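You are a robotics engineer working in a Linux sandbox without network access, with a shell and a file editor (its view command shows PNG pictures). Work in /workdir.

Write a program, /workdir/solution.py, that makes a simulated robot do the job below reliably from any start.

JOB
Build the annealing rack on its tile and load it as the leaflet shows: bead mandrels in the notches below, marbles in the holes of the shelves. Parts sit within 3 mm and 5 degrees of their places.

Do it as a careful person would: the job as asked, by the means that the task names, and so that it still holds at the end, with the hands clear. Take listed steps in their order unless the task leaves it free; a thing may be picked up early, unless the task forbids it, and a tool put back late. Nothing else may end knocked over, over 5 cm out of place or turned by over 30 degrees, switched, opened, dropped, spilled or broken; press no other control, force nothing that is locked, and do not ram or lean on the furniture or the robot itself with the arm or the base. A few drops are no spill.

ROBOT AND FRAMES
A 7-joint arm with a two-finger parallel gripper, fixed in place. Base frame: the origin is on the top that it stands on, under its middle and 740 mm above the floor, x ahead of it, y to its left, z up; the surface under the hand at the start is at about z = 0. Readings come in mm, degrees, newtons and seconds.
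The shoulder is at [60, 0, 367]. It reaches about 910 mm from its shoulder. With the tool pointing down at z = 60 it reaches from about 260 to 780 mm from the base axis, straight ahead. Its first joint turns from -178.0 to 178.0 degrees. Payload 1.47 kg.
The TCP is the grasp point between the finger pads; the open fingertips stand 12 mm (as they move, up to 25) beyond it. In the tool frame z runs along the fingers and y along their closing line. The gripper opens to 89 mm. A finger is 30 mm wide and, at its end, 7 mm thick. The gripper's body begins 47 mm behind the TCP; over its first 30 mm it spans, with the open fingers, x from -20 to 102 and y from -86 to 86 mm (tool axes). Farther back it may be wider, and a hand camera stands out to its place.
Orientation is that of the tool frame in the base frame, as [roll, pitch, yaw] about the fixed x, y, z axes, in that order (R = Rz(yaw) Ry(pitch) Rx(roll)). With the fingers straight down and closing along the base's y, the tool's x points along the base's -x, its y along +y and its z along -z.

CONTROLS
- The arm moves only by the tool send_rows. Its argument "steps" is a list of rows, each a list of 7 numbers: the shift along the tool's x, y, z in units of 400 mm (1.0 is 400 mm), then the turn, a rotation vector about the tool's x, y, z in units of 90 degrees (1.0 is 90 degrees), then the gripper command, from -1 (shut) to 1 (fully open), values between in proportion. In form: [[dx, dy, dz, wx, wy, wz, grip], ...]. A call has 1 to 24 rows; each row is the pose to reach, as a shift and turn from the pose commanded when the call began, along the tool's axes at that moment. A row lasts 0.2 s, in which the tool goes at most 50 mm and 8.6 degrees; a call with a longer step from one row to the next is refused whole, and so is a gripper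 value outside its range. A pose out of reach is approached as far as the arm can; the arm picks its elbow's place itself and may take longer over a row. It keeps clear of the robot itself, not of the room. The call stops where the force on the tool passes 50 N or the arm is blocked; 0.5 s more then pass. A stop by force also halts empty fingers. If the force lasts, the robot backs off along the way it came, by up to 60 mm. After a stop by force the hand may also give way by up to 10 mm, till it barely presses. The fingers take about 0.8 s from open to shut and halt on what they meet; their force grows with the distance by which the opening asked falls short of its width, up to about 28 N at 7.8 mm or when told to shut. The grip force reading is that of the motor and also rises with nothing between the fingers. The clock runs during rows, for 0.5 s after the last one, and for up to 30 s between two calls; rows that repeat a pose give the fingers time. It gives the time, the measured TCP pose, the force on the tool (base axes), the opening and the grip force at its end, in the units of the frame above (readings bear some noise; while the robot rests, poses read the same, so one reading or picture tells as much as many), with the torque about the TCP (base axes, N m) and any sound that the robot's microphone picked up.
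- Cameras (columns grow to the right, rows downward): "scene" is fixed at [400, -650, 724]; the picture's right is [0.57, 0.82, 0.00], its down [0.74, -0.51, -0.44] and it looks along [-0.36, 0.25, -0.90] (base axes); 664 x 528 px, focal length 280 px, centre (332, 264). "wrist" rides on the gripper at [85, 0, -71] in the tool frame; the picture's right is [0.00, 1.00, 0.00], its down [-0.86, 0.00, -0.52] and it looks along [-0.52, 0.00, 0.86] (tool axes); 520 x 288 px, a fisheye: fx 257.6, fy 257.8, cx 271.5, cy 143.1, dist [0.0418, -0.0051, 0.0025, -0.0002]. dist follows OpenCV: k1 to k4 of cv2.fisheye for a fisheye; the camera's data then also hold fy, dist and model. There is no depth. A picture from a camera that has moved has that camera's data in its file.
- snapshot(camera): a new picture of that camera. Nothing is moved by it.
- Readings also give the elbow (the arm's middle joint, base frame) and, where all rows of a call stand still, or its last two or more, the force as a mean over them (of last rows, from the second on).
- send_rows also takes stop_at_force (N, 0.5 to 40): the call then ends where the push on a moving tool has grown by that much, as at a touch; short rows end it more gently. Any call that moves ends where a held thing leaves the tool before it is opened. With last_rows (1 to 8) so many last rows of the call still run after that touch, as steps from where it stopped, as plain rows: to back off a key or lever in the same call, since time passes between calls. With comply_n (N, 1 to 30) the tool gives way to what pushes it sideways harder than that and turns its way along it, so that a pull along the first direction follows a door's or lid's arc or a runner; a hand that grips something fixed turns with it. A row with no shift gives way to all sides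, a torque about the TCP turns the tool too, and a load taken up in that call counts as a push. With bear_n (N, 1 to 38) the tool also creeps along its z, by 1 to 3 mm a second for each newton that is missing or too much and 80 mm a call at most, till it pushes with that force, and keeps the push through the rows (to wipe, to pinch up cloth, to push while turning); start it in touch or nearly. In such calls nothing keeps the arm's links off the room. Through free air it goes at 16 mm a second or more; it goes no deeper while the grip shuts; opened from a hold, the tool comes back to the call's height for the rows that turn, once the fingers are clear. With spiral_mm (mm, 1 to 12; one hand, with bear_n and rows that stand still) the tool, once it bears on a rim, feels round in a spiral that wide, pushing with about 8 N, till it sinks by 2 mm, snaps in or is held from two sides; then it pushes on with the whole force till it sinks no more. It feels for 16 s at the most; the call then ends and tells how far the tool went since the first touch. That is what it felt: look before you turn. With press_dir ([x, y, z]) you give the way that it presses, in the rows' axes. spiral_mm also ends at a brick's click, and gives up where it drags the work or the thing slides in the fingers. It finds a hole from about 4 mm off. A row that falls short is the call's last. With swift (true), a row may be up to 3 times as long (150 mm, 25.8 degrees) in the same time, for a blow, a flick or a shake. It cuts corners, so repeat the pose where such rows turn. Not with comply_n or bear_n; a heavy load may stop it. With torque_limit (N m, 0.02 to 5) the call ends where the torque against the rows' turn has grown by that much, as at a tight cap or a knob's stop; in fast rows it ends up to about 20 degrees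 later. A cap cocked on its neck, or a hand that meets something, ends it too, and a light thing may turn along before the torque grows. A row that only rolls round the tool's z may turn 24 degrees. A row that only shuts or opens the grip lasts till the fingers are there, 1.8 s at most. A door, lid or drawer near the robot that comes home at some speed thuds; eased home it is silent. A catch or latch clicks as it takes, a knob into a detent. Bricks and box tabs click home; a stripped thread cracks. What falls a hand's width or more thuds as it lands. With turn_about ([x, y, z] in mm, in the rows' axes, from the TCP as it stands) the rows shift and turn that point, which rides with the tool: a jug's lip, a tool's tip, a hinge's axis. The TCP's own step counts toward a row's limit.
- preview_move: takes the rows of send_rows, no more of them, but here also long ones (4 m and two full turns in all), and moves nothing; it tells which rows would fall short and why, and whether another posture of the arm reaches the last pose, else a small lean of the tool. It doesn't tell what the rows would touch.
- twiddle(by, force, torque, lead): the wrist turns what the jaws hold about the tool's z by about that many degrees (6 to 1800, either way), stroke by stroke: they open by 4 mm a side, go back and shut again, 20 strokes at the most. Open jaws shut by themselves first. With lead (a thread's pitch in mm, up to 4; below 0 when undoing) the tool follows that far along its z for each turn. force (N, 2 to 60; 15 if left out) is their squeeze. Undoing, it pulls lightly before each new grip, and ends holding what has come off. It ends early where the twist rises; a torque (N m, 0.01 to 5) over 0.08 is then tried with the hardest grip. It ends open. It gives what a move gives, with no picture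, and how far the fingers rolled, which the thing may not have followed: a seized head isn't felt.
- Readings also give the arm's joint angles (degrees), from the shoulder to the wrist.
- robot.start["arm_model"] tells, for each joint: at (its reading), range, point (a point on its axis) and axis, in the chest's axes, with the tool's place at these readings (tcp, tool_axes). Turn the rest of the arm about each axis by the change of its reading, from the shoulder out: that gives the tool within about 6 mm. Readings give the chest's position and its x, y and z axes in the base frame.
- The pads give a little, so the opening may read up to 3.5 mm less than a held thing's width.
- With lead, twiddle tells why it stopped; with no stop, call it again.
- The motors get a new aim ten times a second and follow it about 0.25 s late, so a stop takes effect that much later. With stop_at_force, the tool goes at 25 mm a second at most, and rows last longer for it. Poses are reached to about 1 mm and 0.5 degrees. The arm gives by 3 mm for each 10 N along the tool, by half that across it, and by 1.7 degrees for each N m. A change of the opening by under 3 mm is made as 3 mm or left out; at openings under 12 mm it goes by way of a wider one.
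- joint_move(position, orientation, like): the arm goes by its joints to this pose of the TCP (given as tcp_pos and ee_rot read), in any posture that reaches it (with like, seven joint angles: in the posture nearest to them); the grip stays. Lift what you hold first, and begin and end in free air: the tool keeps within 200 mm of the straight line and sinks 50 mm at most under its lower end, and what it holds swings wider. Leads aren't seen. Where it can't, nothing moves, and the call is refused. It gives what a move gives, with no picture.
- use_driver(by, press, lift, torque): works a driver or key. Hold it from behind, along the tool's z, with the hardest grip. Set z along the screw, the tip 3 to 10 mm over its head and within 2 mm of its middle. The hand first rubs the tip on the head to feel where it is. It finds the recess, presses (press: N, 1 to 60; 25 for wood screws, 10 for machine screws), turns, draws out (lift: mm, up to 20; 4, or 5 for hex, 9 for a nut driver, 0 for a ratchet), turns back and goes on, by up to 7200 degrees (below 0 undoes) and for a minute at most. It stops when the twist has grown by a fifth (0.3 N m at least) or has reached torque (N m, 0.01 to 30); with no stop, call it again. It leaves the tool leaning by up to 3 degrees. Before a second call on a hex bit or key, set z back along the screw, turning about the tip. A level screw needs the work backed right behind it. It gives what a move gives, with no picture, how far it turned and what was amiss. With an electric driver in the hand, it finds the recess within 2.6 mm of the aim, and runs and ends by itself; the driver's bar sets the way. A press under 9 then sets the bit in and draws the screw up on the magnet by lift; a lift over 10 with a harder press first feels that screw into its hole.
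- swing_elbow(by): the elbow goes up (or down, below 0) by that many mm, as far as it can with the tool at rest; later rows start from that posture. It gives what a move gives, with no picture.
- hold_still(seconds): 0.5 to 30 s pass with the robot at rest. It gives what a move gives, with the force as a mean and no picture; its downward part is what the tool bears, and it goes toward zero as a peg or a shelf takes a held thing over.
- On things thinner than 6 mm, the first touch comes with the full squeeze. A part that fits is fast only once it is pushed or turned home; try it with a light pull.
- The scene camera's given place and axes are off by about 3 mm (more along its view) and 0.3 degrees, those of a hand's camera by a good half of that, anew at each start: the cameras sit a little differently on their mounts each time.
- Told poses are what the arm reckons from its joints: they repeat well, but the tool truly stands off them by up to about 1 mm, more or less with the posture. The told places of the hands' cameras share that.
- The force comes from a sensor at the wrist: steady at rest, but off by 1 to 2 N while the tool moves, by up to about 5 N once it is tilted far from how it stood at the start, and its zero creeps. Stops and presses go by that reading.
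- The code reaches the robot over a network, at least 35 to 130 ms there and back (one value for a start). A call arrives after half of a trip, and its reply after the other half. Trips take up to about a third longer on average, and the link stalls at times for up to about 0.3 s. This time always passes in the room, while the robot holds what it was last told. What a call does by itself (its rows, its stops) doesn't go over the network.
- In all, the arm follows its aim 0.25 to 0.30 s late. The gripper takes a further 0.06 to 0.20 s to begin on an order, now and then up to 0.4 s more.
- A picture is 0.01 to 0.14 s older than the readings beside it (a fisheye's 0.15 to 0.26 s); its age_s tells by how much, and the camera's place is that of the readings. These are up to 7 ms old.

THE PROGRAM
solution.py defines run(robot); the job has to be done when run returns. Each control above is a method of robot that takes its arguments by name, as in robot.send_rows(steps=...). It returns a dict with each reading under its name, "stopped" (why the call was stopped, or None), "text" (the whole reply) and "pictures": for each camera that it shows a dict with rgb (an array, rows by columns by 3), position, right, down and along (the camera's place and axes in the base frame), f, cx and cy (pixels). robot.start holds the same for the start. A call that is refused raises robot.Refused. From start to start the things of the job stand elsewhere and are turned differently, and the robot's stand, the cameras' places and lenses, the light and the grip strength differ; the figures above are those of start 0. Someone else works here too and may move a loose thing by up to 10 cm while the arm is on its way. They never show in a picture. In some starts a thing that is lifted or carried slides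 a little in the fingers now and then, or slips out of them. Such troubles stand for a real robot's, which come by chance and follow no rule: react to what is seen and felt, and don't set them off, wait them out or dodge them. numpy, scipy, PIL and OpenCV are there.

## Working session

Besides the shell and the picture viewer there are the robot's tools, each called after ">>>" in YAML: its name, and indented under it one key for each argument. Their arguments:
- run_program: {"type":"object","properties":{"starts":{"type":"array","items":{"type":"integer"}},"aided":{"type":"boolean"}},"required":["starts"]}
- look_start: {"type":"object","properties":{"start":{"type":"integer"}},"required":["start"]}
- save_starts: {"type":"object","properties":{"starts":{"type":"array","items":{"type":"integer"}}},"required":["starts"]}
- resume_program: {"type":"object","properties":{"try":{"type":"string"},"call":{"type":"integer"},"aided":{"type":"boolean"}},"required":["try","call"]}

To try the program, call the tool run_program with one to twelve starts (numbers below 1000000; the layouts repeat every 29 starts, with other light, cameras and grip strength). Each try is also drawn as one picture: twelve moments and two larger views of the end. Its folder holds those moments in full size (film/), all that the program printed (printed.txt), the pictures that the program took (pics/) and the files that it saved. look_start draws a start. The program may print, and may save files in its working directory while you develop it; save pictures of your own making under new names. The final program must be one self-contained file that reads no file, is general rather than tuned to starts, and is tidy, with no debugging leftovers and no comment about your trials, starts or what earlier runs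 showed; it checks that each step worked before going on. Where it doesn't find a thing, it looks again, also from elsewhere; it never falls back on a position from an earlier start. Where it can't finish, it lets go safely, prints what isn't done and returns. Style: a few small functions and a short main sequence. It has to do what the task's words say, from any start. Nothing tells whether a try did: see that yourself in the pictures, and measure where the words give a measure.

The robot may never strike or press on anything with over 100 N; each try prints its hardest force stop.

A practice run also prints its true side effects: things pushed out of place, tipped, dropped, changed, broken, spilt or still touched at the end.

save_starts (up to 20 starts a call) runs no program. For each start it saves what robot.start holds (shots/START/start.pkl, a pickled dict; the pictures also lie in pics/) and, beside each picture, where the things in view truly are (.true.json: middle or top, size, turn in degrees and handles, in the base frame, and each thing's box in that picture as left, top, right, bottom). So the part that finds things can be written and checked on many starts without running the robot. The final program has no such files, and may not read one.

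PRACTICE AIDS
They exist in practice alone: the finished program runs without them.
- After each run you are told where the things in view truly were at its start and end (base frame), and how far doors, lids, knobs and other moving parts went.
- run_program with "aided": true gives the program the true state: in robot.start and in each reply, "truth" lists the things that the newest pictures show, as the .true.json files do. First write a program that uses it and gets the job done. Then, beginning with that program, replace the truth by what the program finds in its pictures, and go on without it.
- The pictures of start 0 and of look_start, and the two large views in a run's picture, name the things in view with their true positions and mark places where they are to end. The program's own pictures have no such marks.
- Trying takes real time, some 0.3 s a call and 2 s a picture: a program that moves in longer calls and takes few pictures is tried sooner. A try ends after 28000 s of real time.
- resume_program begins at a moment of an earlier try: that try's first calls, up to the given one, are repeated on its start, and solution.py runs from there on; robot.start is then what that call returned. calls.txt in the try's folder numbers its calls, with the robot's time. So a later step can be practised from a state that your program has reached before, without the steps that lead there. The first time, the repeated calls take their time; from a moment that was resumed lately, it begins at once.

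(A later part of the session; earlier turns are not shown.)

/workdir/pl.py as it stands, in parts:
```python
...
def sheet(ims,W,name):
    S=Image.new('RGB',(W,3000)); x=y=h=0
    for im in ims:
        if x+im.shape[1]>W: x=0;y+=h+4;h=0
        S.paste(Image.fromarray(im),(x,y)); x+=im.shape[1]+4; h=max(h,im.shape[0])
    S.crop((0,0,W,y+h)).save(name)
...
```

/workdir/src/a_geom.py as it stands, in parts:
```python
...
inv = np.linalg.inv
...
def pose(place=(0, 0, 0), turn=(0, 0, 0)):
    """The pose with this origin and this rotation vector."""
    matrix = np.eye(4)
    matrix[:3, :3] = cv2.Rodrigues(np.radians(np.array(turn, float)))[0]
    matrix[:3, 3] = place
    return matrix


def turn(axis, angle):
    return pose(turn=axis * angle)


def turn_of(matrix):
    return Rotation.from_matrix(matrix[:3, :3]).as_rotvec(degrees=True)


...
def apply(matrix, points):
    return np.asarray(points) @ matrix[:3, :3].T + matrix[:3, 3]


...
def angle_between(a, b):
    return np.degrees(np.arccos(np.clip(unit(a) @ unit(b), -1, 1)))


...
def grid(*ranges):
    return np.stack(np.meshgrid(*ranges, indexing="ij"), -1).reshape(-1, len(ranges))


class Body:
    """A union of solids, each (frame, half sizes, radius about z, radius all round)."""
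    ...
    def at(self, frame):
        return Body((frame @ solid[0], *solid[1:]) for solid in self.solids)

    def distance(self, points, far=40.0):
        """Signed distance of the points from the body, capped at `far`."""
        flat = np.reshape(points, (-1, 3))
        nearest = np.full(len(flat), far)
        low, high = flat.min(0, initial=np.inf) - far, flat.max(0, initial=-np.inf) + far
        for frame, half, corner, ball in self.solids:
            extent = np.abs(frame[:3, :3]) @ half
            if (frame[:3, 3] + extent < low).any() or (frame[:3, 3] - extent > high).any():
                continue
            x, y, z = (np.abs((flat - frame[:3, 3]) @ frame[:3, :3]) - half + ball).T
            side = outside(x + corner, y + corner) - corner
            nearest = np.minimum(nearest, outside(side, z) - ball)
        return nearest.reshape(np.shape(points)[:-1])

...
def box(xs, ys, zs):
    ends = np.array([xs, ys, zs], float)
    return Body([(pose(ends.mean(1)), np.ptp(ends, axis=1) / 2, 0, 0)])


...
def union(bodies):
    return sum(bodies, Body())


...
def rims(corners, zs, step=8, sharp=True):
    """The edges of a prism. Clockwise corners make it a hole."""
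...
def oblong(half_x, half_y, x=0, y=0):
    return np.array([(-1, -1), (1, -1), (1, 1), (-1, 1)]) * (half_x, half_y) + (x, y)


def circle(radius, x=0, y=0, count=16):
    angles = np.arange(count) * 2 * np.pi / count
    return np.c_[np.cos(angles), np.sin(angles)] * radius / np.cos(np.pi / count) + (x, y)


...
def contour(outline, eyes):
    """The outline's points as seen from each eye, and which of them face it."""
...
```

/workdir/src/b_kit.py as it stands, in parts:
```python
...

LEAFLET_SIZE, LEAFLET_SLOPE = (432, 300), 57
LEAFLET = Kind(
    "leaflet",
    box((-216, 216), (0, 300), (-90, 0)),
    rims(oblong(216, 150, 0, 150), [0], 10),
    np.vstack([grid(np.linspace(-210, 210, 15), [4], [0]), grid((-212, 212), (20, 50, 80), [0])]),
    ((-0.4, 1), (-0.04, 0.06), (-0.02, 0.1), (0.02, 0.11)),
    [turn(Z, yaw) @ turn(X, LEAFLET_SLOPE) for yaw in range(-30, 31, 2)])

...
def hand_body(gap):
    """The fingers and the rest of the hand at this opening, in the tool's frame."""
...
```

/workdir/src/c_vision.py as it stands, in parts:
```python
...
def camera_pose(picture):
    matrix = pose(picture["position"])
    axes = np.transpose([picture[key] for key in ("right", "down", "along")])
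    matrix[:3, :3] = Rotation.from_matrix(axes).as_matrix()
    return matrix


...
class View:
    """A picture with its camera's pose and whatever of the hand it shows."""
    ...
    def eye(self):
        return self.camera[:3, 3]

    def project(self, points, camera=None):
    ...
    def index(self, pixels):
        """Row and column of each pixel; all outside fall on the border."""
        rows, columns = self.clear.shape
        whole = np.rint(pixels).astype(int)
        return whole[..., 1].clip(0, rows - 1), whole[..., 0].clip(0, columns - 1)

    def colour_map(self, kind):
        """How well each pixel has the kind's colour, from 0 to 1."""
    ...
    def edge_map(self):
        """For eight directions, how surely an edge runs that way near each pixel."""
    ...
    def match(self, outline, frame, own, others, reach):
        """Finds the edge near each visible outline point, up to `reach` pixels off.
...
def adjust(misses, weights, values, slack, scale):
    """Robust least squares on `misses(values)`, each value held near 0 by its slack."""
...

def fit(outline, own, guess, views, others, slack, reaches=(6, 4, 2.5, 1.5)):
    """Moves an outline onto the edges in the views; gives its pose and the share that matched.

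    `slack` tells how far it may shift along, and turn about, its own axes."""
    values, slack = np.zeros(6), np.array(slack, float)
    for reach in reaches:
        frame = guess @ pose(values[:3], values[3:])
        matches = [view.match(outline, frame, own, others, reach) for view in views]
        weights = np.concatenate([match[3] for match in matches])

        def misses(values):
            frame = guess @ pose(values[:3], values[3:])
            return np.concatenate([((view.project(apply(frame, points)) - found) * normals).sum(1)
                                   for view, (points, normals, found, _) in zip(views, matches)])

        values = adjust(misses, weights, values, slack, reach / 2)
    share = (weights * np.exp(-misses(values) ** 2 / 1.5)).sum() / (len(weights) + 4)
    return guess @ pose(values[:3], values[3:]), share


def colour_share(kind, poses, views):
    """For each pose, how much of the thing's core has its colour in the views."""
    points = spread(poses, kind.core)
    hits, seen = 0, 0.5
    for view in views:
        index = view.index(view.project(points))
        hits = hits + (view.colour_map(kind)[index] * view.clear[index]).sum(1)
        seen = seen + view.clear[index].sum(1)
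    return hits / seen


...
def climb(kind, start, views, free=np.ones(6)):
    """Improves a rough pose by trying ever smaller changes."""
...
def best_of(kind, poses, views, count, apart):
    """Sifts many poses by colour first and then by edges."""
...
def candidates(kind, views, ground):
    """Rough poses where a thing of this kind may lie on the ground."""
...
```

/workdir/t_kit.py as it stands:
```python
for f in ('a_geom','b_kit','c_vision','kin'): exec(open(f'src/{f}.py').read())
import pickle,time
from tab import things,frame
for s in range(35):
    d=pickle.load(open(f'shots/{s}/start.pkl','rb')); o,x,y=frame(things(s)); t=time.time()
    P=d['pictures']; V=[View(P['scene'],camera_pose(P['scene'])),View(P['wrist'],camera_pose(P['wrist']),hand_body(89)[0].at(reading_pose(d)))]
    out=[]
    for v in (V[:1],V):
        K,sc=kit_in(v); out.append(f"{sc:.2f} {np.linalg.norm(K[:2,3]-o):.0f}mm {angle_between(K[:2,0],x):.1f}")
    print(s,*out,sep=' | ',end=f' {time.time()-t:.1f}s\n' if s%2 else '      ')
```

View /workdir/start0/pics/000_scene.png

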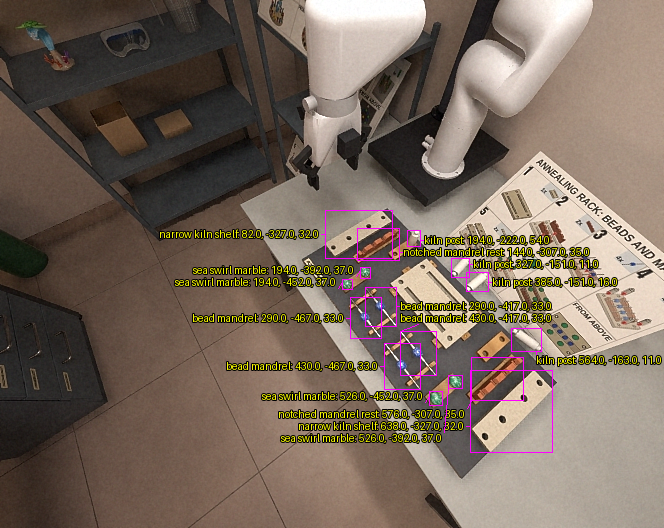

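```bash
cd /workdir && sed -i 's/flat = np.reshape(points, (-1, 3))/flat = np.asarray(points, float).reshape(-1, 3)/' src/a_geom.py && timeout 570 python t_kit.py
```

```text
0 | 0.65 6mm 0.0 | 0.66 3mm 0.0      1 | 0.56 8mm 0.0 | 0.64 2mm 0.0 5.5s
2 | 0.49 16mm 0.1 | 0.59 11mm 0.1      3 | 0.56 7mm 0.0 | 0.60 3mm 0.0 5.3s
4 | 0.66 6mm 0.0 | 0.66 6mm 0.0      5 | 0.48 16mm 0.1 | 0.56 9mm 0.1 5.9s
6 | 0.69 6mm 0.0 | 0.59 5mm 0.0      7 | 0.51 5mm 0.1 | 0.61 3mm 0.1 5.9s
8 | 0.67 2mm 0.0 | 0.57 7mm 0.0      9 | 0.53 13mm 0.0 | 0.56 11mm 0.0 5.7s
10 | 0.54 7mm 0.0 | 0.60 2mm 0.0      11 | 0.57 6mm 0.0 | 0.66 1mm 0.0 5.9s
12 | 0.50 14mm 0.0 | 0.61 6mm 0.0      13 | 0.55 16mm 0.1 | 0.61 6mm 0.1 5.7s
14 | 0.53 6mm 0.0 | 0.56 4mm 0.0      15 | 0.48 11mm 0.0 | 0.57 6mm 0.0 5.7s
16 | 0.66 7mm 0.0 | 0.63 7mm 0.0      17 | 0.54 12mm 0.0 | 0.54 11mm 0.0 5.5s
18 | 0.62 5mm 0.0 | 0.61 5mm 0.0      19 | 0.59 3mm 0.0 | 0.65 3mm 0.0 5.7s
20 | 0.69 6mm 0.0 | 0.63 6mm 0.0      21 | 0.60 7mm 0.0 | 0.62 5mm 0.0 5.8s
22 | 0.54 14mm 0.0 | 0.60 14mm 0.0      23 | 0.45 9mm 0.0 | 0.53 9mm 0.0 5.5s
24 | 0.59 2mm 0.0 | 0.62 5mm 0.0      25 | 0.50 15mm 0.0 | 0.60 5mm 0.0 5.8s
26 | 0.51 14mm 0.0 | 0.59 7mm 0.0      27 | 0.58 13mm 0.0 | 0.59 9mm 0.0 5.5s
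28 | 0.67 6mm 0.0 | 0.62 2mm 0.0      29 | 0.64 10mm 0.0 | 0.61 10mm 0.0 5.0s
30 | 0.62 7mm 0.0 | 0.67 7mm 0.0      31 | 0.51 16mm 0.1 | 0.59 9mm 0.1 4.7s
32 | 0.49 12mm 0.0 | 0.53 7mm 0.0      33 | 0.58 2mm 0.0 | 0.60 2mm 0.0 4.9s
34 | 0.57 7mm 0.1 | 0.64 6mm 0.1      
```

```bash
cd /workdir
python - <<'E'
s=open('src/c_vision.py').read()
old=s[s.index('def fit(outline'):s.index('def colour_share')]
new='''def fit(outline, own, guess, views, others, slack, reaches=(6, 4, 2.5, 1.5)):
    """Moves an outline onto the edges in the views; gives its pose and the share that matched.

    `slack` tells how far it may shift along, and turn about, its own axes. With
    six more figures the cameras may move alike on their mount, and stay so."""
    slack = np.array(slack, float)
    values, cameras = 0 * slack, [view.camera for view in views]

    def placed(values):
        mount = pose(values[6:9], values[9:]) if len(values) > 6 else pose()
        return guess @ pose(values[:3], values[3:6]), [camera @ mount for camera in cameras]

    def misses(values):
        frame, moved = placed(values)
        return np.concatenate([((view.project(apply(frame, points), camera) - found) * normals).sum(1)
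                               for view, camera, (points, normals, found, _) in zip(views, moved, matches)])

    frame = guess
    for reach in reaches:
        matches = [view.match(outline, frame, own, others, reach) for view in views]
        weights = np.concatenate([match[3] for match in matches])
        values = adjust(misses, weights, values, slack, reach / 2)
        frame, moved = placed(values)
        for view, camera in zip(views, moved):
            view.camera = camera
    return frame, (weights * np.exp(-misses(values) ** 2 / 1.5)).sum() / (len(weights) + 4)


'''
open('src/c_vision.py','w').write(s.replace(old,new))
E
cat > ds.py <<'E'
for f in ('a_geom','b_kit','c_vision','kin'): exec(open(f'src/{f}.py').read())
import pickle,time,sys
from PIL import Image
STARTS=(0,3,5,9,11,13,14,18,23,24)
def load(s): return pickle.load(open(f'runs/007_start{s}/log.pkl','rb'))
def mkview(e,K,C=np.eye(4),white=(0,0,0)):
    return View(e['cam'],inv(K)@camera_pose(e['cam'])@C,hand_body(e['gap'])[0].at(inv(K)@e['tool']),white)
def draw(view,items,sc=2):
    im=cv2.resize(view.picture['rgb'],None,fx=sc,fy=sc,interpolation=cv2.INTER_CUBIC); im=(255*(im/255.)**.75).astype(np.uint8)
    for outline,frame,col in items:
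        p,f=(a[0] for a in contour(outline,apply(inv(frame),view.eye)[None]))
        for u in view.project(apply(frame,p[f])): 
            if np.abs(u).max()<2000: cv2.circle(im,tuple(np.rint((u+.5)*sc-.5).astype(int)),1 if sc>1 else 0,col,-1)
    return im
E
cat > t_cal.py <<'E'
exec(open('ds.py').read())
home=union(k.body.at(h) for k in (SHELF,MARBLE,MANDREL,REST) for h in k.homes)
rng=np.random.default_rng(1)
for s in STARTS:
    L=load(s); K0=L[0]['K']; t=time.time()
    K=K0@pose((*rng.normal(size=2)*5,0),Z*rng.normal()*.7)
    V=[mkview(e,K) for e in L if e['tag']=='survey']; c0=V[0].camera
    F,sh=fit(KIT_OUTLINE,FIXTURES,pose(),V,home,(20,20,.5,.05,.05,3),(14,10,6,4))
    F,sh2=fit(KIT_OUTLINE,FIXTURES,F,V,home,(3,3,1,.1,.1,1,2,2,2,.3,.3,.3),(4,2.5,1.5,1.5))
    C=inv(c0)@V[0].camera; E=inv(K0)@K@F
    print(s,'%.2f %.2f'%(sh,sh2),E[:3,3].round(2),turn_of(E).round(2),'C',C[:3,3].round(2),turn_of(C).round(2),'%.1fs'%(time.time()-t))
    V=[mkview(e,K@F,C) for e in L if e['tag'] in('survey','close')]
    out=[]
    for v in V:
        G,sh=fit(KIT_OUTLINE,FIXTURES,pose(),[v],home,(1,1,1,.01,.01,.01),(2.5,1.5,1.5)); out.append(str(G[:3,3].round(1).tolist()))
    G,sh=fit(TILE_OUTLINE,FIXTURES,pose(),V,home,(1,1,1,.01,.01,1),(2.5,1.5,1.5))
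    print('    ',*out,'tile',G[:3,3].round(2),turn_of(G).round(2),round(sh,2))
E
python t_cal.py
```

```text
0 0.62 0.82 [-0.89 -0.23  3.17] [ 0.02  0.08 -0.08] C [2.47 1.17 0.07] [ 0.21 -0.11  0.06] 0.8s
     [-0.2, 0.1, -0.0] [-0.1, -0.1, 0.1] [0.2, 0.0, -0.2] [0.3, -0.1, -0.1] [-0.1, 0.1, 0.0] [0.1, -0.0, -0.0] [0.5, -1.2, -0.1] [0.3, -1.0, 0.4] [0.4, -1.0, 0.4] tile [ 0.03 -0.11  0.17] [ 0.    0.   -0.01] 0.75
3 0.64 0.82 [ 0.1   0.66 -1.86] [ 0.1   0.01 -0.04] C [0.98 0.82 0.13] [-0.01  0.07  0.08] 0.8s
     [-0.0, -0.0, 0.1] [-0.0, -0.1, 0.2] [0.1, -0.0, -0.1] [0.1, -0.1, -0.2] [0.0, 0.0, -0.1] [-0.0, -0.0, 0.0] [-0.2, -0.2, 0.6] [-0.1, -0.2, 0.0] tile [-0.12 -0.07  0.11] [ 0.    0.   -0.02] 0.83
5 0.61 0.82 [0.37 0.06 0.77] [0.09 0.   0.02] C [1.38 2.76 0.5 ] [ 0.11  0.06 -0.01] 0.8s
     [-0.1, 0.0, -0.2] [0.0, 0.1, -0.2] [-0.0, -0.1, 0.1] [-0.1, 0.1, 0.3] [-0.1, -0.1, 0.0] [0.1, 0.1, 0.1] [0.1, -0.0, 0.0] [-0.2, -0.3, -0.1] [0.4, -0.4, -0.1] tile [ 0.04 -0.08  0.16] [ 0.   -0.   -0.03] 0.82
9 0.67 0.70 [-3.35 -0.13 -1.13] [-0.03  0.02 -0.01] C [-1.22 -0.5  -0.11] [-0.09  0.19 -0.01] 0.8s
     [-0.5, -0.5, -0.6] [0.3, 0.5, -0.4] [-0.6, -0.1, 0.0] [0.0, -0.0, 0.0] [-0.1, -0.0, -0.0] [0.1, 0.1, 0.1] [0.2, 0.5, 0.3] tile [ 0.01  0.03 -0.02] [-0.  0. -0.] 0.71
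11 0.61 0.77 [ 0.08 -0.41  0.19] [0.07 0.02 0.02] C [0.96 1.06 1.08] [-0.01 -0.04 -0.03] 0.7s
     [-0.0, -0.1, -0.3] [-0.0, 0.7, -0.3] [0.1, -0.4, -0.2] [-0.1, 0.2, 0.3] [0.0, -0.1, 0.0] [0.0, 0.1, 0.2] [0.4, -0.4, 0.0] tile [ 0.04 -0.07  0.15] [ 0.   -0.   -0.02] 0.79
13 0.70 0.80 [-0.2  -0.63  0.87] [0.08 0.08 0.01] C [0.1  1.16 0.84] [ 0.09 -0.13 -0.11] 0.7s
     [0.0, 0.2, -0.2] [-0.1, 0.0, -0.1] [0.2, 0.1, -0.5] [-0.1, 0.1, 0.5] [-0.0, 0.0, -0.0] [0.0, -0.1, 0.1] [0.2, -0.4, -0.2] tile [ 0.06 -0.05  0.16] [ 0.   -0.   -0.02] 0.82
14 0.62 0.83 [-0.44 -0.28  1.43] [ 0.03  0.09 -0.03] C [0.98 1.46 1.16] [ 0.03 -0.14 -0.15] 0.7s
     [0.1, 0.0, 0.1] [-0.1, 0.2, 0.0] [0.1, -0.3, -0.0] [0.2, 0.2, -0.1] [-0.1, -0.2, -0.2] [0.1, -0.0, 0.0] [0.2, -0.8, -0.2] [0.4, -0.4, 0.1] tile [ 0.   -0.09  0.12] [0.   0.   0.02] 0.81
18 0.71 0.82 [-0.81 -1.07 -1.95] [ 0.01  0.16 -0.11] C [ 1.68  1.01 -0.45] [ 0.17  0.02 -0.03] 0.7s
     [1.0, -0.2, 0.2] [-0.1, 0.3, 0.1] [0.2, -0.4, -0.3] [0.0, 0.1, -0.2] [-0.1, 0.1, 0.2] [0.2, -0.0, 0.5] [0.4, -0.2, -0.3] [0.3, -0.5, 0.1] tile [ 0.07 -0.08  0.05] [0.   0.   0.02] 0.81
23 0.81 0.84 [-0.01 -0.3  -0.78] [-0.04  0.01  0.09] C [ 0.38 -0.81 -0.13] [-0.12 -0.11 -0.  ] 0.7s
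     [0.0, -0.1, -0.1] [-0.1, 0.3, -0.1] [-0.0, -0.3, 0.1] [-0.0, 0.1, 0.2] [-0.1, 0.0, 0.2] [0.1, -0.0, -0.1] [0.0, -0.1, 0.2] tile [-0.01 -0.03  0.08] [-0.  0.  0.] 0.84
24 0.84 0.86 [ 0.12 -0.66  1.99] [ 0.02 -0.05 -0.03] C [-0.19 -0.19  0.03] [ 0.01  0.04 -0.05] 0.7s
     [-0.2, 0.0, -0.1] [0.1, 0.1, -0.2] [-0.2, -0.2, 0.1] [-0.0, -0.1, 0.2] [0.0, 0.3, 0.0] [-0.0, -0.2, 0.1] [0.3, -0.4, -0.1] [0.0, -0.7, 0.1] tile [ 0.03 -0.14  0.1 ] [0.   0.   0.01] 0.86
```

```bash
cd /workdir && python - <<'E'
s=open('t_cal.py').read()
s=s.replace("(20,20,.5,.05,.05,3),(14,10,6,4))","(20,20,.01,.001,.001,3),(14,10,6))").replace("(3,3,1,.1,.1,1,2,2,2,.3,.3,.3),(4,2.5,1.5,1.5)","(5,5,.05,.02,.02,1,2,2,4,.3,.3,.3),(6,4,2.5,1.5,1.5)")
open('t_cal.py','w').write(s)
E
python t_cal.py | cut -c1-230
```

```text
0 0.41 0.82 [-0.9  -0.24  0.  ] [ 0.    0.01 -0.09] C [2.55 0.81 3.23] [ 0.21 -0.12  0.06] 0.9s
     [-0.2, 0.1, -0.0] [-0.1, -0.1, 0.0] [0.2, 0.0, -0.2] [0.3, -0.1, -0.1] [-0.1, 0.1, 0.0] [0.2, -0.0, 0.1] [0.5, -0.9, -0.2] [0.3, -0.7, 0.5] [0.6, -0.6, 0.5] tile [ 0.07 -0.18  0.28] [ 0.    0.   -0.03] 0.78
3 0.55 0.82 [ 0.11  0.63 -0.  ] [ 0.01  0.   -0.03] C [ 0.96  1.01 -1.73] [-0.01  0.07  0.08] 0.8s
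     [-0.1, 0.0, 0.1] [-0.0, -0.0, 0.1] [0.1, 0.0, -0.2] [0.1, -0.1, -0.2] [0.0, 0.0, -0.1] [-0.0, -0.0, 0.1] [-0.2, -0.4, 0.6] [-0.2, -0.2, -0.1] tile [-0.13 -0.12  0.11] [ 0.    0.   -0.01] 0.82
5 0.56 0.82 [0.37 0.02 0.  ] [0.01 0.   0.02] C [1.38 2.72 1.24] [ 0.12  0.07 -0.01] 0.8s
     [-0.1, 0.1, -0.3] [0.0, 0.1, -0.2] [0.0, -0.1, 0.0] [-0.1, 0.1, 0.3] [-0.1, -0.1, 0.0] [0.1, 0.1, 0.1] [-0.0, 0.0, -0.0] [-0.2, -0.2, -0.1] [0.4, -0.3, -0.1] tile [ 0.04 -0.08  0.14] [ 0.   -0.   -0.03] 0.82
9 0.60 0.82 [ 0.13 -0.18 -0.  ] [-0.   -0.01 -0.01] C [ 1.78 -0.77 -1.3 ] [-0.18  0.27 -0.01] 0.8s
     [0.2, -0.4, -0.2] [-0.4, 0.6, -0.3] [0.1, -0.0, 0.0] [-0.1, 0.0, 0.5] [-0.1, -0.0, 0.1] [-0.0, 0.1, -0.1] [0.1, 0.5, 0.2] tile [-0.05  0.04  0.04] [-0.   -0.   -0.01] 0.83
11 0.61 0.77 [ 0.08 -0.44  0.  ] [0.   0.   0.01] C [0.96 1.02 1.27] [-0.01 -0.04 -0.03] 0.8s
     [-0.1, -0.1, -0.3] [-0.1, 0.7, -0.3] [0.2, -0.4, -0.3] [-0.0, 0.2, 0.3] [-0.0, -0.1, 0.0] [0.0, 0.1, 0.2] [0.4, -0.4, 0.1] tile [ 0.05 -0.08  0.13] [ 0.   -0.   -0.01] 0.79
13 0.69 0.81 [-0.19 -0.67  0.  ] [0.01 0.01 0.01] C [0.03 1.08 1.64] [ 0.1  -0.12 -0.11] 0.8s
     [-0.0, 0.2, -0.4] [-0.1, 0.1, -0.1] [0.2, 0.2, -0.5] [-0.0, 0.1, 0.6] [-0.1, 0.0, -0.0] [0.0, -0.1, 0.2] [0.2, -0.3, -0.1] tile [ 0.07 -0.05  0.15] [ 0.    0.   -0.01] 0.82
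14 0.57 0.83 [-0.45 -0.3   0.  ] [ 0.    0.02 -0.03] C [1.01 1.35 2.57] [ 0.04 -0.14 -0.15] 0.8s
     [0.1, 0.0, 0.2] [-0.1, 0.2, -0.0] [0.1, -0.3, -0.1] [0.3, 0.2, -0.2] [-0.1, -0.2, -0.2] [0.1, 0.0, 0.2] [0.2, -0.7, -0.2] [0.5, -0.3, 0.3] tile [ 0.03 -0.09  0.1 ] [0.   0.   0.02] 0.81
18 0.58 0.81 [-0.83 -1.07 -0.  ] [ 0.    0.02 -0.1 ] C [ 1.59  1.06 -2.4 ] [ 0.14  0.03 -0.02] 0.8s
     [1.0, -0.1, 0.1] [-0.1, 0.3, 0.2] [0.3, -0.4, -0.4] [0.1, 0.1, -0.3] [-0.1, 0.1, 0.3] [0.4, 0.0, 0.7] [0.4, -0.4, -0.2] [0.2, -0.6, 0.2] tile [ 0.11 -0.13  0.04] [0.   0.   0.02] 0.81
23 0.72 0.84 [-0.01 -0.28 -0.  ] [-0.    0.    0.09] C [ 0.39 -0.79 -0.89] [-0.13 -0.11 -0.  ] 0.8s
     [0.0, -0.1, -0.1] [-0.1, 0.3, -0.0] [-0.0, -0.3, 0.1] [-0.0, 0.1, 0.1] [-0.1, 0.0, 0.1] [0.1, -0.0, -0.1] [0.0, -0.2, 0.1] tile [-0.   -0.03  0.09] [-0.    0.    0.01] 0.83
24 0.65 0.86 [ 0.12 -0.67  0.  ] [ 0.   -0.01 -0.03] C [-0.17 -0.44  1.98] [ 0.01  0.03 -0.05] 0.8s
     [-0.2, 0.0, -0.1] [0.1, 0.1, -0.2] [-0.1, -0.2, 0.1] [-0.1, -0.1, 0.3] [0.0, 0.3, 0.1] [-0.0, -0.2, 0.1] [0.3, -0.2, -0.1] [0.0, -0.5, 0.1] tile [ 0.02 -0.1   0.09] [ 0. -0. -0.] 0.87
```

```bash
cd /workdir && cat > t_w.py <<'E'
exec(open('ds.py').read())
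pts=grid(np.linspace(-70,70,8),(-20,0,20),[30.])
for s in STARTS:
    L=load(s); out=[]
    for e in L:
        if e['tag']=='scene': continue
        v=mkview(e,e['K']); i=v.index(v.project(pts)); m=v.clear[i]>0
        if m.sum()>4: out.append('%d/%d(%d,%d)'%(np.median(v.smooth[i][m,1]),np.percentile(v.smooth[...,1],85),*(100*np.median(v.tones[i][m],0))[1:]))
    print(s,*out)
E
python t_w.py
```

```text
0 246/201(3,-14) 140/193(15,-18) 214/190(11,-14) 217/175(11,-14) 158/190(14,-18) 208/195(12,-15) 201/195(12,-15) 156/185(14,-18) 198/192(12,-14)
3 145/187(11,-17) 221/181(9,-13) 199/165(9,-13) 176/178(11,-16) 241/203(4,-13) 199/176(9,-13) 133/171(14,-19)
5 230/180(6,-17) 171/198(12,-23) 238/195(6,-18) 212/185(9,-19) 178/183(11,-21) 254/220(0,-14) 219/210(10,-20) 183/183(11,-21)
9 199/164(10,-11) 135/166(13,-15) 188/144(10,-11) 155/142(11,-12) 154/166(12,-15) 179/146(10,-11) 193/155(9,-11)
11 168/139(11,-15) 108/136(16,-21) 146/136(11,-15) 155/131(12,-16) 124/130(13,-20) 159/141(11,-15) 143/140(12,-17)
13 175/138(7,-12) 118/153(10,-16) 171/148(7,-12) 161/140(8,-13) 144/149(9,-14) 174/152(7,-12) 162/155(8,-12)
14 177/147(12,-21) 128/157(15,-26) 173/149(12,-21) 145/120(13,-22) 150/152(14,-24) 184/157(12,-21) 174/146(12,-21)
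18 159/124(12,-14) 105/138(16,-19) 151/127(12,-14) 161/146(13,-15) 143/147(14,-18) 175/148(12,-14) 141/143(14,-17) 136/130(13,-16)
23 217/194(9,-14) 136/171(14,-19) 197/168(10,-14) 191/162(11,-15) 176/178(13,-17) 209/176(10,-14) 173/173(12,-16)
24 161/165(9,-15) 118/163(12,-19) 185/145(7,-14) 190/162(7,-14) 143/160(10,-19) 168/157(9,-16) 181/152(7,-14) 168/150(8,-14)
```

```bash
cd /workdir && cat >> ds.py <<'E'
HOME=union(k.body.at(h) for k in (SHELF,MARBLE,MANDREL,REST) for h in k.homes)
def prepared(s,tags=('survey',)):
    L=load(s); K=L[0]['K']
    V=[mkview(e,K) for e in L if e['tag']=='survey']; c0=V[0].camera
    F,sh2=fit(KIT_OUTLINE,FIXTURES,pose(),V,HOME,(5,5,.05,.02,.02,1,2,2,4,.3,.3,.3),(8,6,4,2.5,1.5,1.5))
    C=inv(c0)@V[0].camera; K=K@F
    pts=grid(np.linspace(-70,70,8),(-20,0,20),[30.])
    white=np.median(np.vstack([v.tones[i][v.clear[i]>0] for v in V for i in [v.index(v.project(pts))]]),0)
    T=[]
    for e in L:
        for t in e['truth']:
            if not any(u['name']==t['name'] and np.linalg.norm(np.subtract(u['centre'],t['centre']))<3 for u in T): T.append(dict(t,at=apply(inv(L[0]['K']),t['centre'])))
    return [mkview(e,K,C,white) for e in L if e['tag'] in tags],T
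E
cat > t_det.py <<'E'
exec(open('ds.py').read())
kind={k.name:k for k in PARTS}[sys.argv[1]]
for s in [int(a) for a in sys.argv[2:]] or STARTS:
    V,T=prepared(s); t=time.time()
    tr=[u for u in T if kind.name==[k for k in ('rest','mandrel','post','shelf','marble','') if k in u['name']][0]]
    C=candidates(kind,V,FIXTURES); t1=time.time()-t
    res=[]
    for c in C:
        p,l=climb(kind,c,V)
        q,sh=fit(kind.outline,kind.body,p,V,FIXTURES,(4,4,4,8,8,8),(4,2.5,1.5))
        d=[np.linalg.norm(u['at']-q[:3,3]) for u in tr]
        res.append((sh,l,colour_share(kind,q[None],V)[0],min(d),np.argmin(d),q))
    print('S',s,'%.1f %.1fs'%(t1,time.time()-t),len(tr))
    for r in sorted(res,key=lambda r:-r[0]*r[2])[:7]: print('   sh %.2f l %.2f c %.2f d %.1f #%d'%r[:5],r[5][:3,3].round(),'tilt %.0f'%angle_between(r[5][:3,2],Z))
E
python t_det.py post 0 3 9 18
```

```text
S 0 46.9 48.4s 4
   sh 0.80 l 0.60 c 0.88 d 0.9 #2 [-166.   65.   55.] tilt 2
   sh 0.69 l 0.71 c 0.98 d 1.4 #1 [ 25. 137.  17.] tilt 78
   sh 0.68 l 0.68 c 0.97 d 0.4 #0 [-33. 136.  11.] tilt 93
   sh 0.67 l 0.69 c 0.97 d 0.1 #0 [-33. 136.  11.] tilt 92
   sh 0.67 l 0.71 c 0.97 d 1.1 #1 [ 25. 137.  17.] tilt 77
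   sh 0.66 l 0.71 c 0.97 d 1.1 #1 [ 25. 137.  17.] tilt 77
   sh 0.51 l 0.47 c 0.99 d 43.1 #1 [ 10. 174.  29.] tilt 63
S 3 55.0 56.6s 4
   sh 0.78 l 0.61 c 0.88 d 0.7 #1 [211.  84.  50.] tilt 1
   sh 0.79 l 0.60 c 0.85 d 1.2 #2 [-205.   80.   50.] tilt 2
   sh 0.77 l 0.48 c 0.72 d 0.5 #0 [53. 95. 50.] tilt 1
   sh 0.52 l 0.45 c 0.95 d 112.2 #2 [-274.  162.   19.] tilt 62
   sh 0.51 l 0.45 c 0.97 d 127.7 #2 [-280.  168.   -1.] tilt 71
   sh 0.48 l 0.47 c 0.99 d 109.2 #2 [-170.  176.   13.] tilt 94
   sh 0.62 l 0.56 c 0.75 d 1.3 #3 [167. -23.  29.] tilt 82
S 9 56.8 58.6s 4
   sh 0.71 l 0.64 c 0.98 d 0.8 #1 [161. 136.  20.] tilt 65
   sh 0.69 l 0.64 c 0.98 d 1.0 #1 [161. 136.  20.] tilt 65
   sh 0.74 l 0.60 c 0.91 d 1.5 #2 [-222. -190.   51.] tilt 2
   sh 0.68 l 0.59 c 0.78 d 0.6 #0 [-154.  -42.   50.] tilt 0
   sh 0.55 l 0.49 c 0.97 d 52.5 #1 [202. 168.  21.] tilt 88
   sh 0.54 l 0.44 c 0.99 d 201.6 #0 [-138.  157.   24.] tilt 99
   sh 0.52 l 0.45 c 0.98 d 205.2 #0 [-146.  160.   14.] tilt 73
S 18 57.3 58.8s 4
   sh 0.79 l 0.72 c 0.99 d 1.2 #3 [ 27. 136.  12.] tilt 90
   sh 0.78 l 0.73 c 0.99 d 1.2 #3 [ 27. 136.  12.] tilt 90
   sh 0.73 l 0.69 c 0.99 d 2.0 #2 [-118.   41.   37.] tilt 61
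   sh 0.57 l 0.60 c 0.97 d 7.2 #2 [-113.   41.   40.] tilt 60
   sh 0.73 l 0.53 c 0.74 d 0.6 #1 [175. -36.  50.] tilt 1
   sh 0.54 l 0.45 c 0.99 d 214.0 #2 [-248.  209.   12.] tilt 106
   sh 0.62 l 0.58 c 0.80 d 0.4 #0 [-136.  -21.   50.] tilt 0
```

```bash
cd /workdir && cat > t_show.py <<'E'
exec(open('ds.py').read())
from pl import sheet
V,T=prepared(int(sys.argv[1]))
sheet([draw(v,[],1) for v in V]+[np.dstack([(v.colour_map(LEAFLET)*255),v.colour_map(POST)*255,v.edge_map().max(-1)*255]).astype(np.uint8) for v in V],1580,'v/a.png')
print([(t['name'],t['at'].round()) for t in T if 'post' in t['name']])
E
python t_show.py 9
```

```text
[('kiln post', array([-154.,  -42.,   50.])), ('kiln post', array([161., 135.,  20.])), ('kiln post', array([-222., -191.,   50.])), ('kiln post', array([139.,  43.,  50.]))]
```

View /workdir/v/a.png

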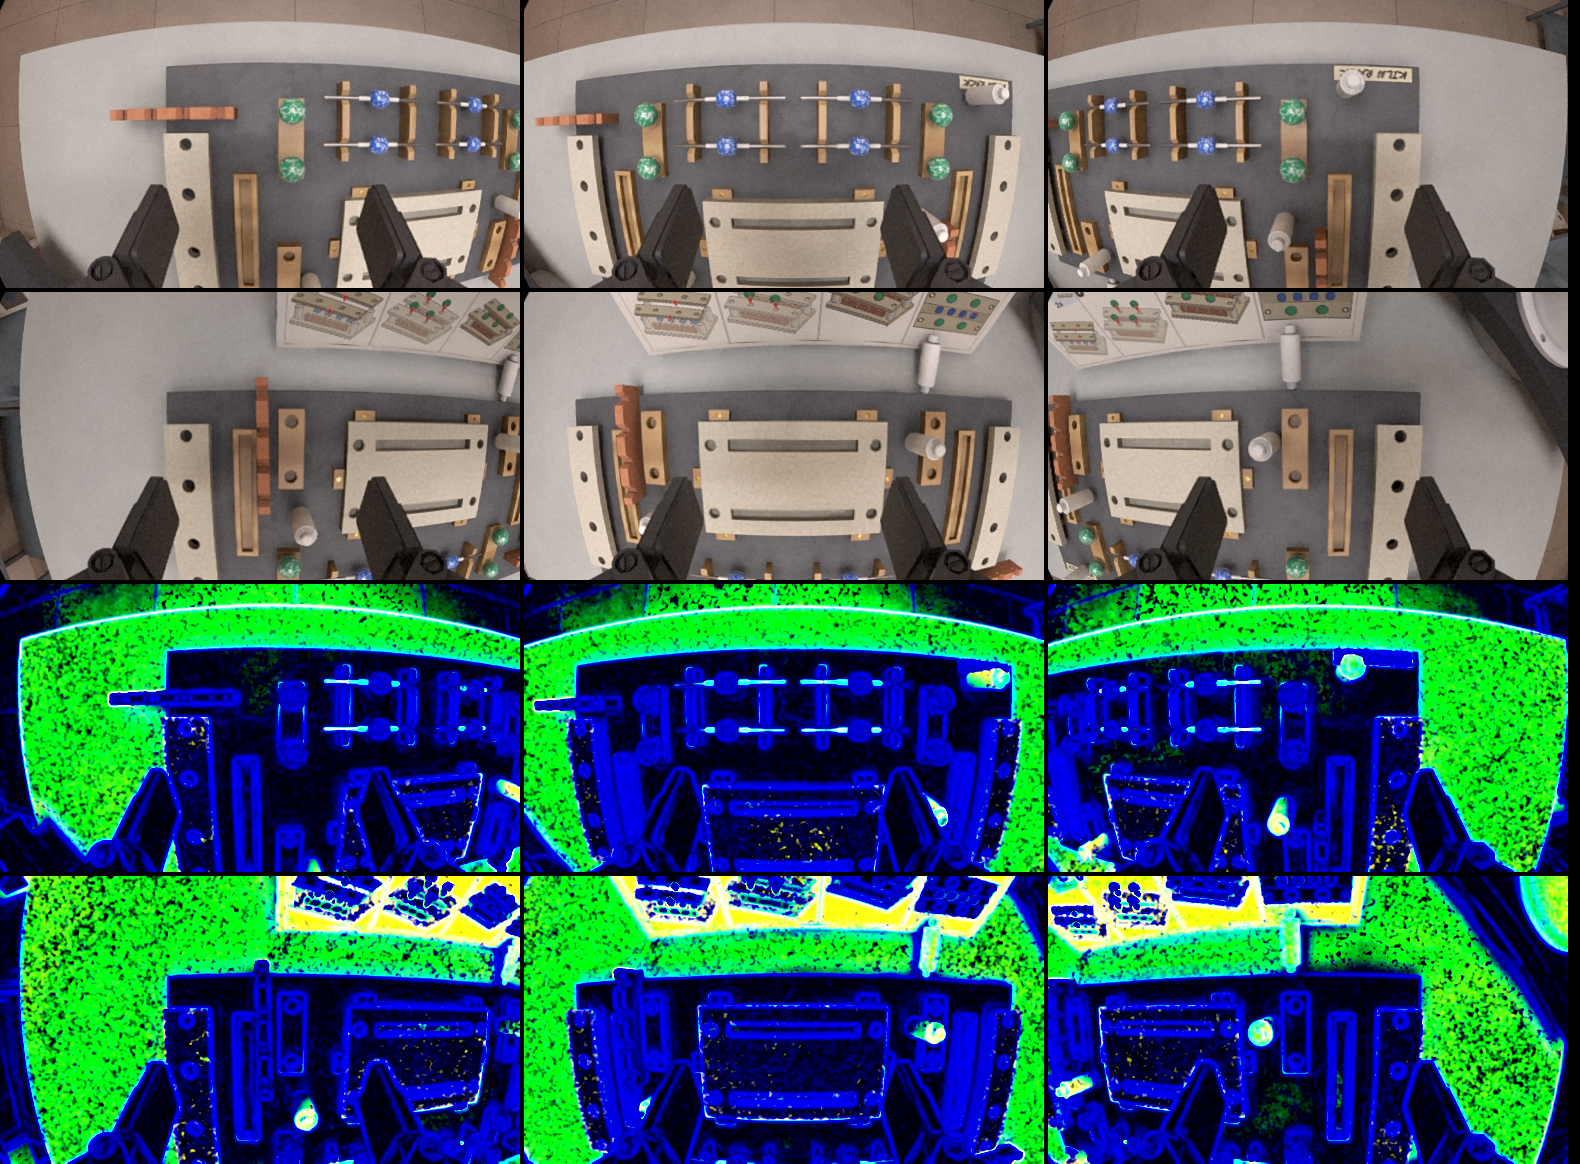

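```bash
cd /workdir && cat >> src/c_vision.py <<'E'


def leaflet_in(views):
    """The pose of the leaflet, which stands behind the mat."""
    places = grid(np.arange(-200, 201, 6), np.arange(104, 260, 4), [0.0])
    poses = np.tile(LEAFLET.postures, (len(places), 1, 1))
    poses[:, :3, 3] = np.repeat(places, len(LEAFLET.postures), 0)
    fits = [fit(LEAFLET.outline, Body(), guess, views, FIXTURES, (8, 3, 8, 3, 2, 0.1))
            for guess in best_of(LEAFLET, poses, views, 6, 8)]
    return max(fits, key=lambda found: found[1], default=(None, 0))
E
cat > t_lf.py <<'E'
exec(open('ds.py').read())
from pl import sheet
ims=[]
for s in STARTS:
    V,T=prepared(s); t=time.time()
    F,sh=leaflet_in(V); print(s,F[:3,3].round(1),Rotation.from_matrix(F[:3,:3]).as_euler('xyz',degrees=True).round(1),round(sh,2),'%.1fs'%(time.time()-t))
    ims+= [draw(v,[(LEAFLET.outline,F,(255,0,0))],1)[:130] for v in V[3:]]
sheet(ims,1580,'v/a.png')
E
python t_lf.py
```

```text
0 [ 76.9 158.6   2. ] [59.3 -0.7 -7.2] 0.75 1.3s
3 [-99.3 176.3   5.3] [56.8 -0.8  6.8] 0.84 1.6s
5 [-50.9 185.   -1.3] [59.5  0.   2.1] 0.84 1.4s
9 [ 50.7 155.5   2.3] [57.4 -0.6  1.1] 0.7 1.3s
11 [105.6 173.1   1.6] [56.8  0.4 -5.4] 0.81 1.8s
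13 [ 19.7 194.2   5.5] [ 58.3  -0.6 -11. ] 0.84 1.4s
14 [-68.5 192.3   6.4] [ 59.8   0.3 -11.5] 0.92 1.3s
18 [-68.6 182.2   2.8] [56.4  0.1 -5.9] 0.85 1.5s
23 [-66.4 185.3   4.2] [60.9 -0.7  8.7] 0.88 1.8s
24 [ 84.3 180.7   2.3] [58.  -0.6 -4.8] 0.85 1.6s
```

View /workdir/v/a.png

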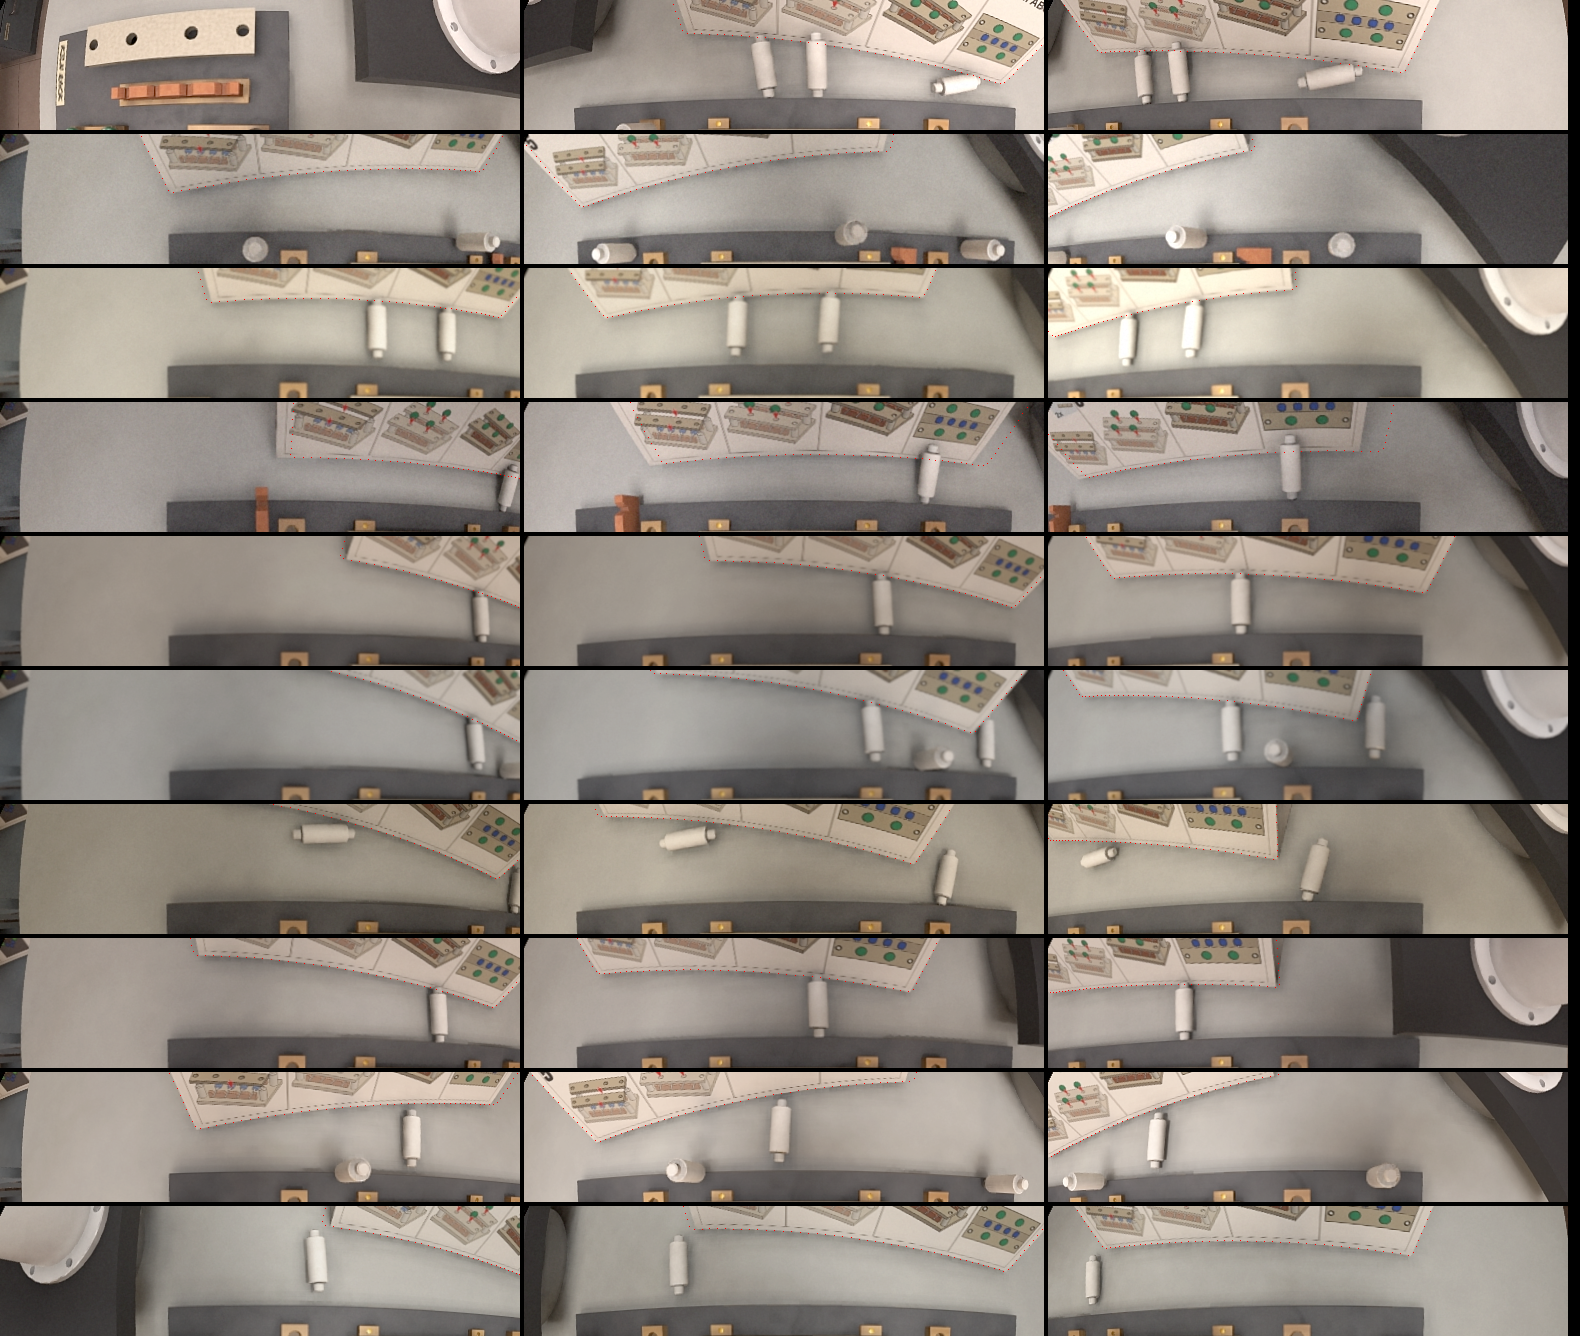

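```bash
cd /workdir && cat > t_lf2.py <<'E'
exec(open('ds.py').read())
for s in STARTS:
    V,T=prepared(s); t=time.time()
    F,sh=leaflet_in(V); best=[]
    for hw in range(196,226,2):
        ol=rims(oblong(hw,150,0,150),[0],10)
        G,sh=max((fit(ol,Body(),F@pose((dx,0,0)),V[3:],FIXTURES,(8,3,8,3,2,.1),(8,6,4,2.5,1.5)) for dx in(0,-12)),key=lambda r:r[1]); best.append((sh,hw,G))
    best.sort(key=lambda r:-r[0])
    print(s,*['%.2f hw%d z%.1f s%.1f|'%(sh,hw,G[2,3],angle_between(G[:3,2],Z)) for sh,hw,G in best[:4]])
E
python t_lf2.py
```

```text
0 0.85 hw206 z5.9 s61.0| 0.80 hw200 z6.7 s62.8| 0.79 hw208 z7.5 s60.8| 0.78 hw196 z6.5 s62.4|
3 0.92 hw210 z6.3 s60.2| 0.92 hw206 z6.9 s60.1| 0.91 hw202 z7.5 s60.1| 0.90 hw204 z6.7 s60.1|
5 0.91 hw210 z6.0 s60.6| 0.87 hw212 z3.4 s60.6| 0.86 hw204 z4.8 s60.9| 0.85 hw206 z3.7 s60.5|
9 0.82 hw202 z3.5 s60.3| 0.81 hw208 z1.6 s58.7| 0.81 hw198 z2.8 s60.1| 0.81 hw204 z3.0 s60.1|
11 0.90 hw210 z5.8 s59.8| 0.88 hw206 z4.2 s59.3| 0.88 hw204 z4.7 s59.8| 0.87 hw212 z3.7 s58.7|
13 0.88 hw210 z7.5 s59.5| 0.88 hw212 z6.2 s59.6| 0.87 hw214 z5.3 s59.5| 0.86 hw206 z6.5 s58.4|
14 0.94 hw210 z6.3 s59.9| 0.93 hw212 z6.5 s59.9| 0.92 hw214 z6.5 s60.0| 0.92 hw218 z6.5 s59.9|
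18 0.93 hw210 z6.4 s59.9| 0.91 hw212 z5.1 s59.5| 0.88 hw206 z5.2 s57.9| 0.88 hw214 z3.7 s57.7|
23 0.93 hw206 z3.9 s59.9| 0.93 hw208 z5.7 s60.7| 0.93 hw210 z3.9 s60.9| 0.92 hw204 z4.6 s60.7|
24 0.90 hw212 z4.8 s59.8| 0.88 hw214 z3.1 s59.5| 0.88 hw200 z5.2 s57.7| 0.88 hw206 z5.2 s59.0|
```

```bash
cd /workdir && python - <<'E'
b=open('src/b_kit.py').read()
b=b.replace("LEAFLET_SIZE, LEAFLET_SLOPE = (432, 300), 57\n","").replace("box((-216, 216), (0, 300), (-90, 0))","box((-211, 211), (-8, 298), (-90, 0))").replace("oblong(216, 150, 0, 150)","oblong(210, 148.5, 0, 148.5)").replace("np.linspace(-210, 210, 15)","np.linspace(-204, 204, 15)").replace("(-212, 212), (20, 50, 80)","(-206, 206), (20, 50, 80)").replace("turn(X, LEAFLET_SLOPE)","turn(X, 60)")
open('src/b_kit.py','w').write(b)
c=open('src/c_vision.py').read()
c=c.replace("np.arange(104, 260, 4), [0.0])\n    poses = np.tile(LEAFLET","np.arange(104, 260, 4), [6.0])\n    poses = np.tile(LEAFLET").replace("(8, 3, 8, 3, 2, 0.1)","(8, 3, 4, 0.3, 2, 1)")
open('src/c_vision.py','w').write(c)
E
python t_lf.py
```

```text
0 [ 91.3 155.8   5.7] [60.   0.  -6.9] 0.73 1.6s
3 [-102.2  175.4    6.9] [60. -0.  7.] 0.94 1.7s
5 [-49.2 182.2   6.6] [60.   0.1  2.1] 0.91 1.6s
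9 [ 28.  154.1   5.6] [60.  -0.1  1.2] 0.9 1.5s
11 [107.2 171.5   6.1] [60.  -0.1 -5.5] 0.92 2.3s
13 [ 25.2 192.7   6.6] [ 60.    0.  -10.7] 0.9 1.7s
14 [-62.6 191.2   6.2] [ 60.    0.2 -11.5] 0.94 1.6s
18 [-66.5 180.8   6.5] [60.   0.2 -5.8] 0.93 1.6s
23 [-71.3 184.1   5.5] [60.   0.1  9. ] 0.95 2.3s
24 [ 88.1 179.    6.2] [60.   0.  -4.6] 0.93 2.0s
```

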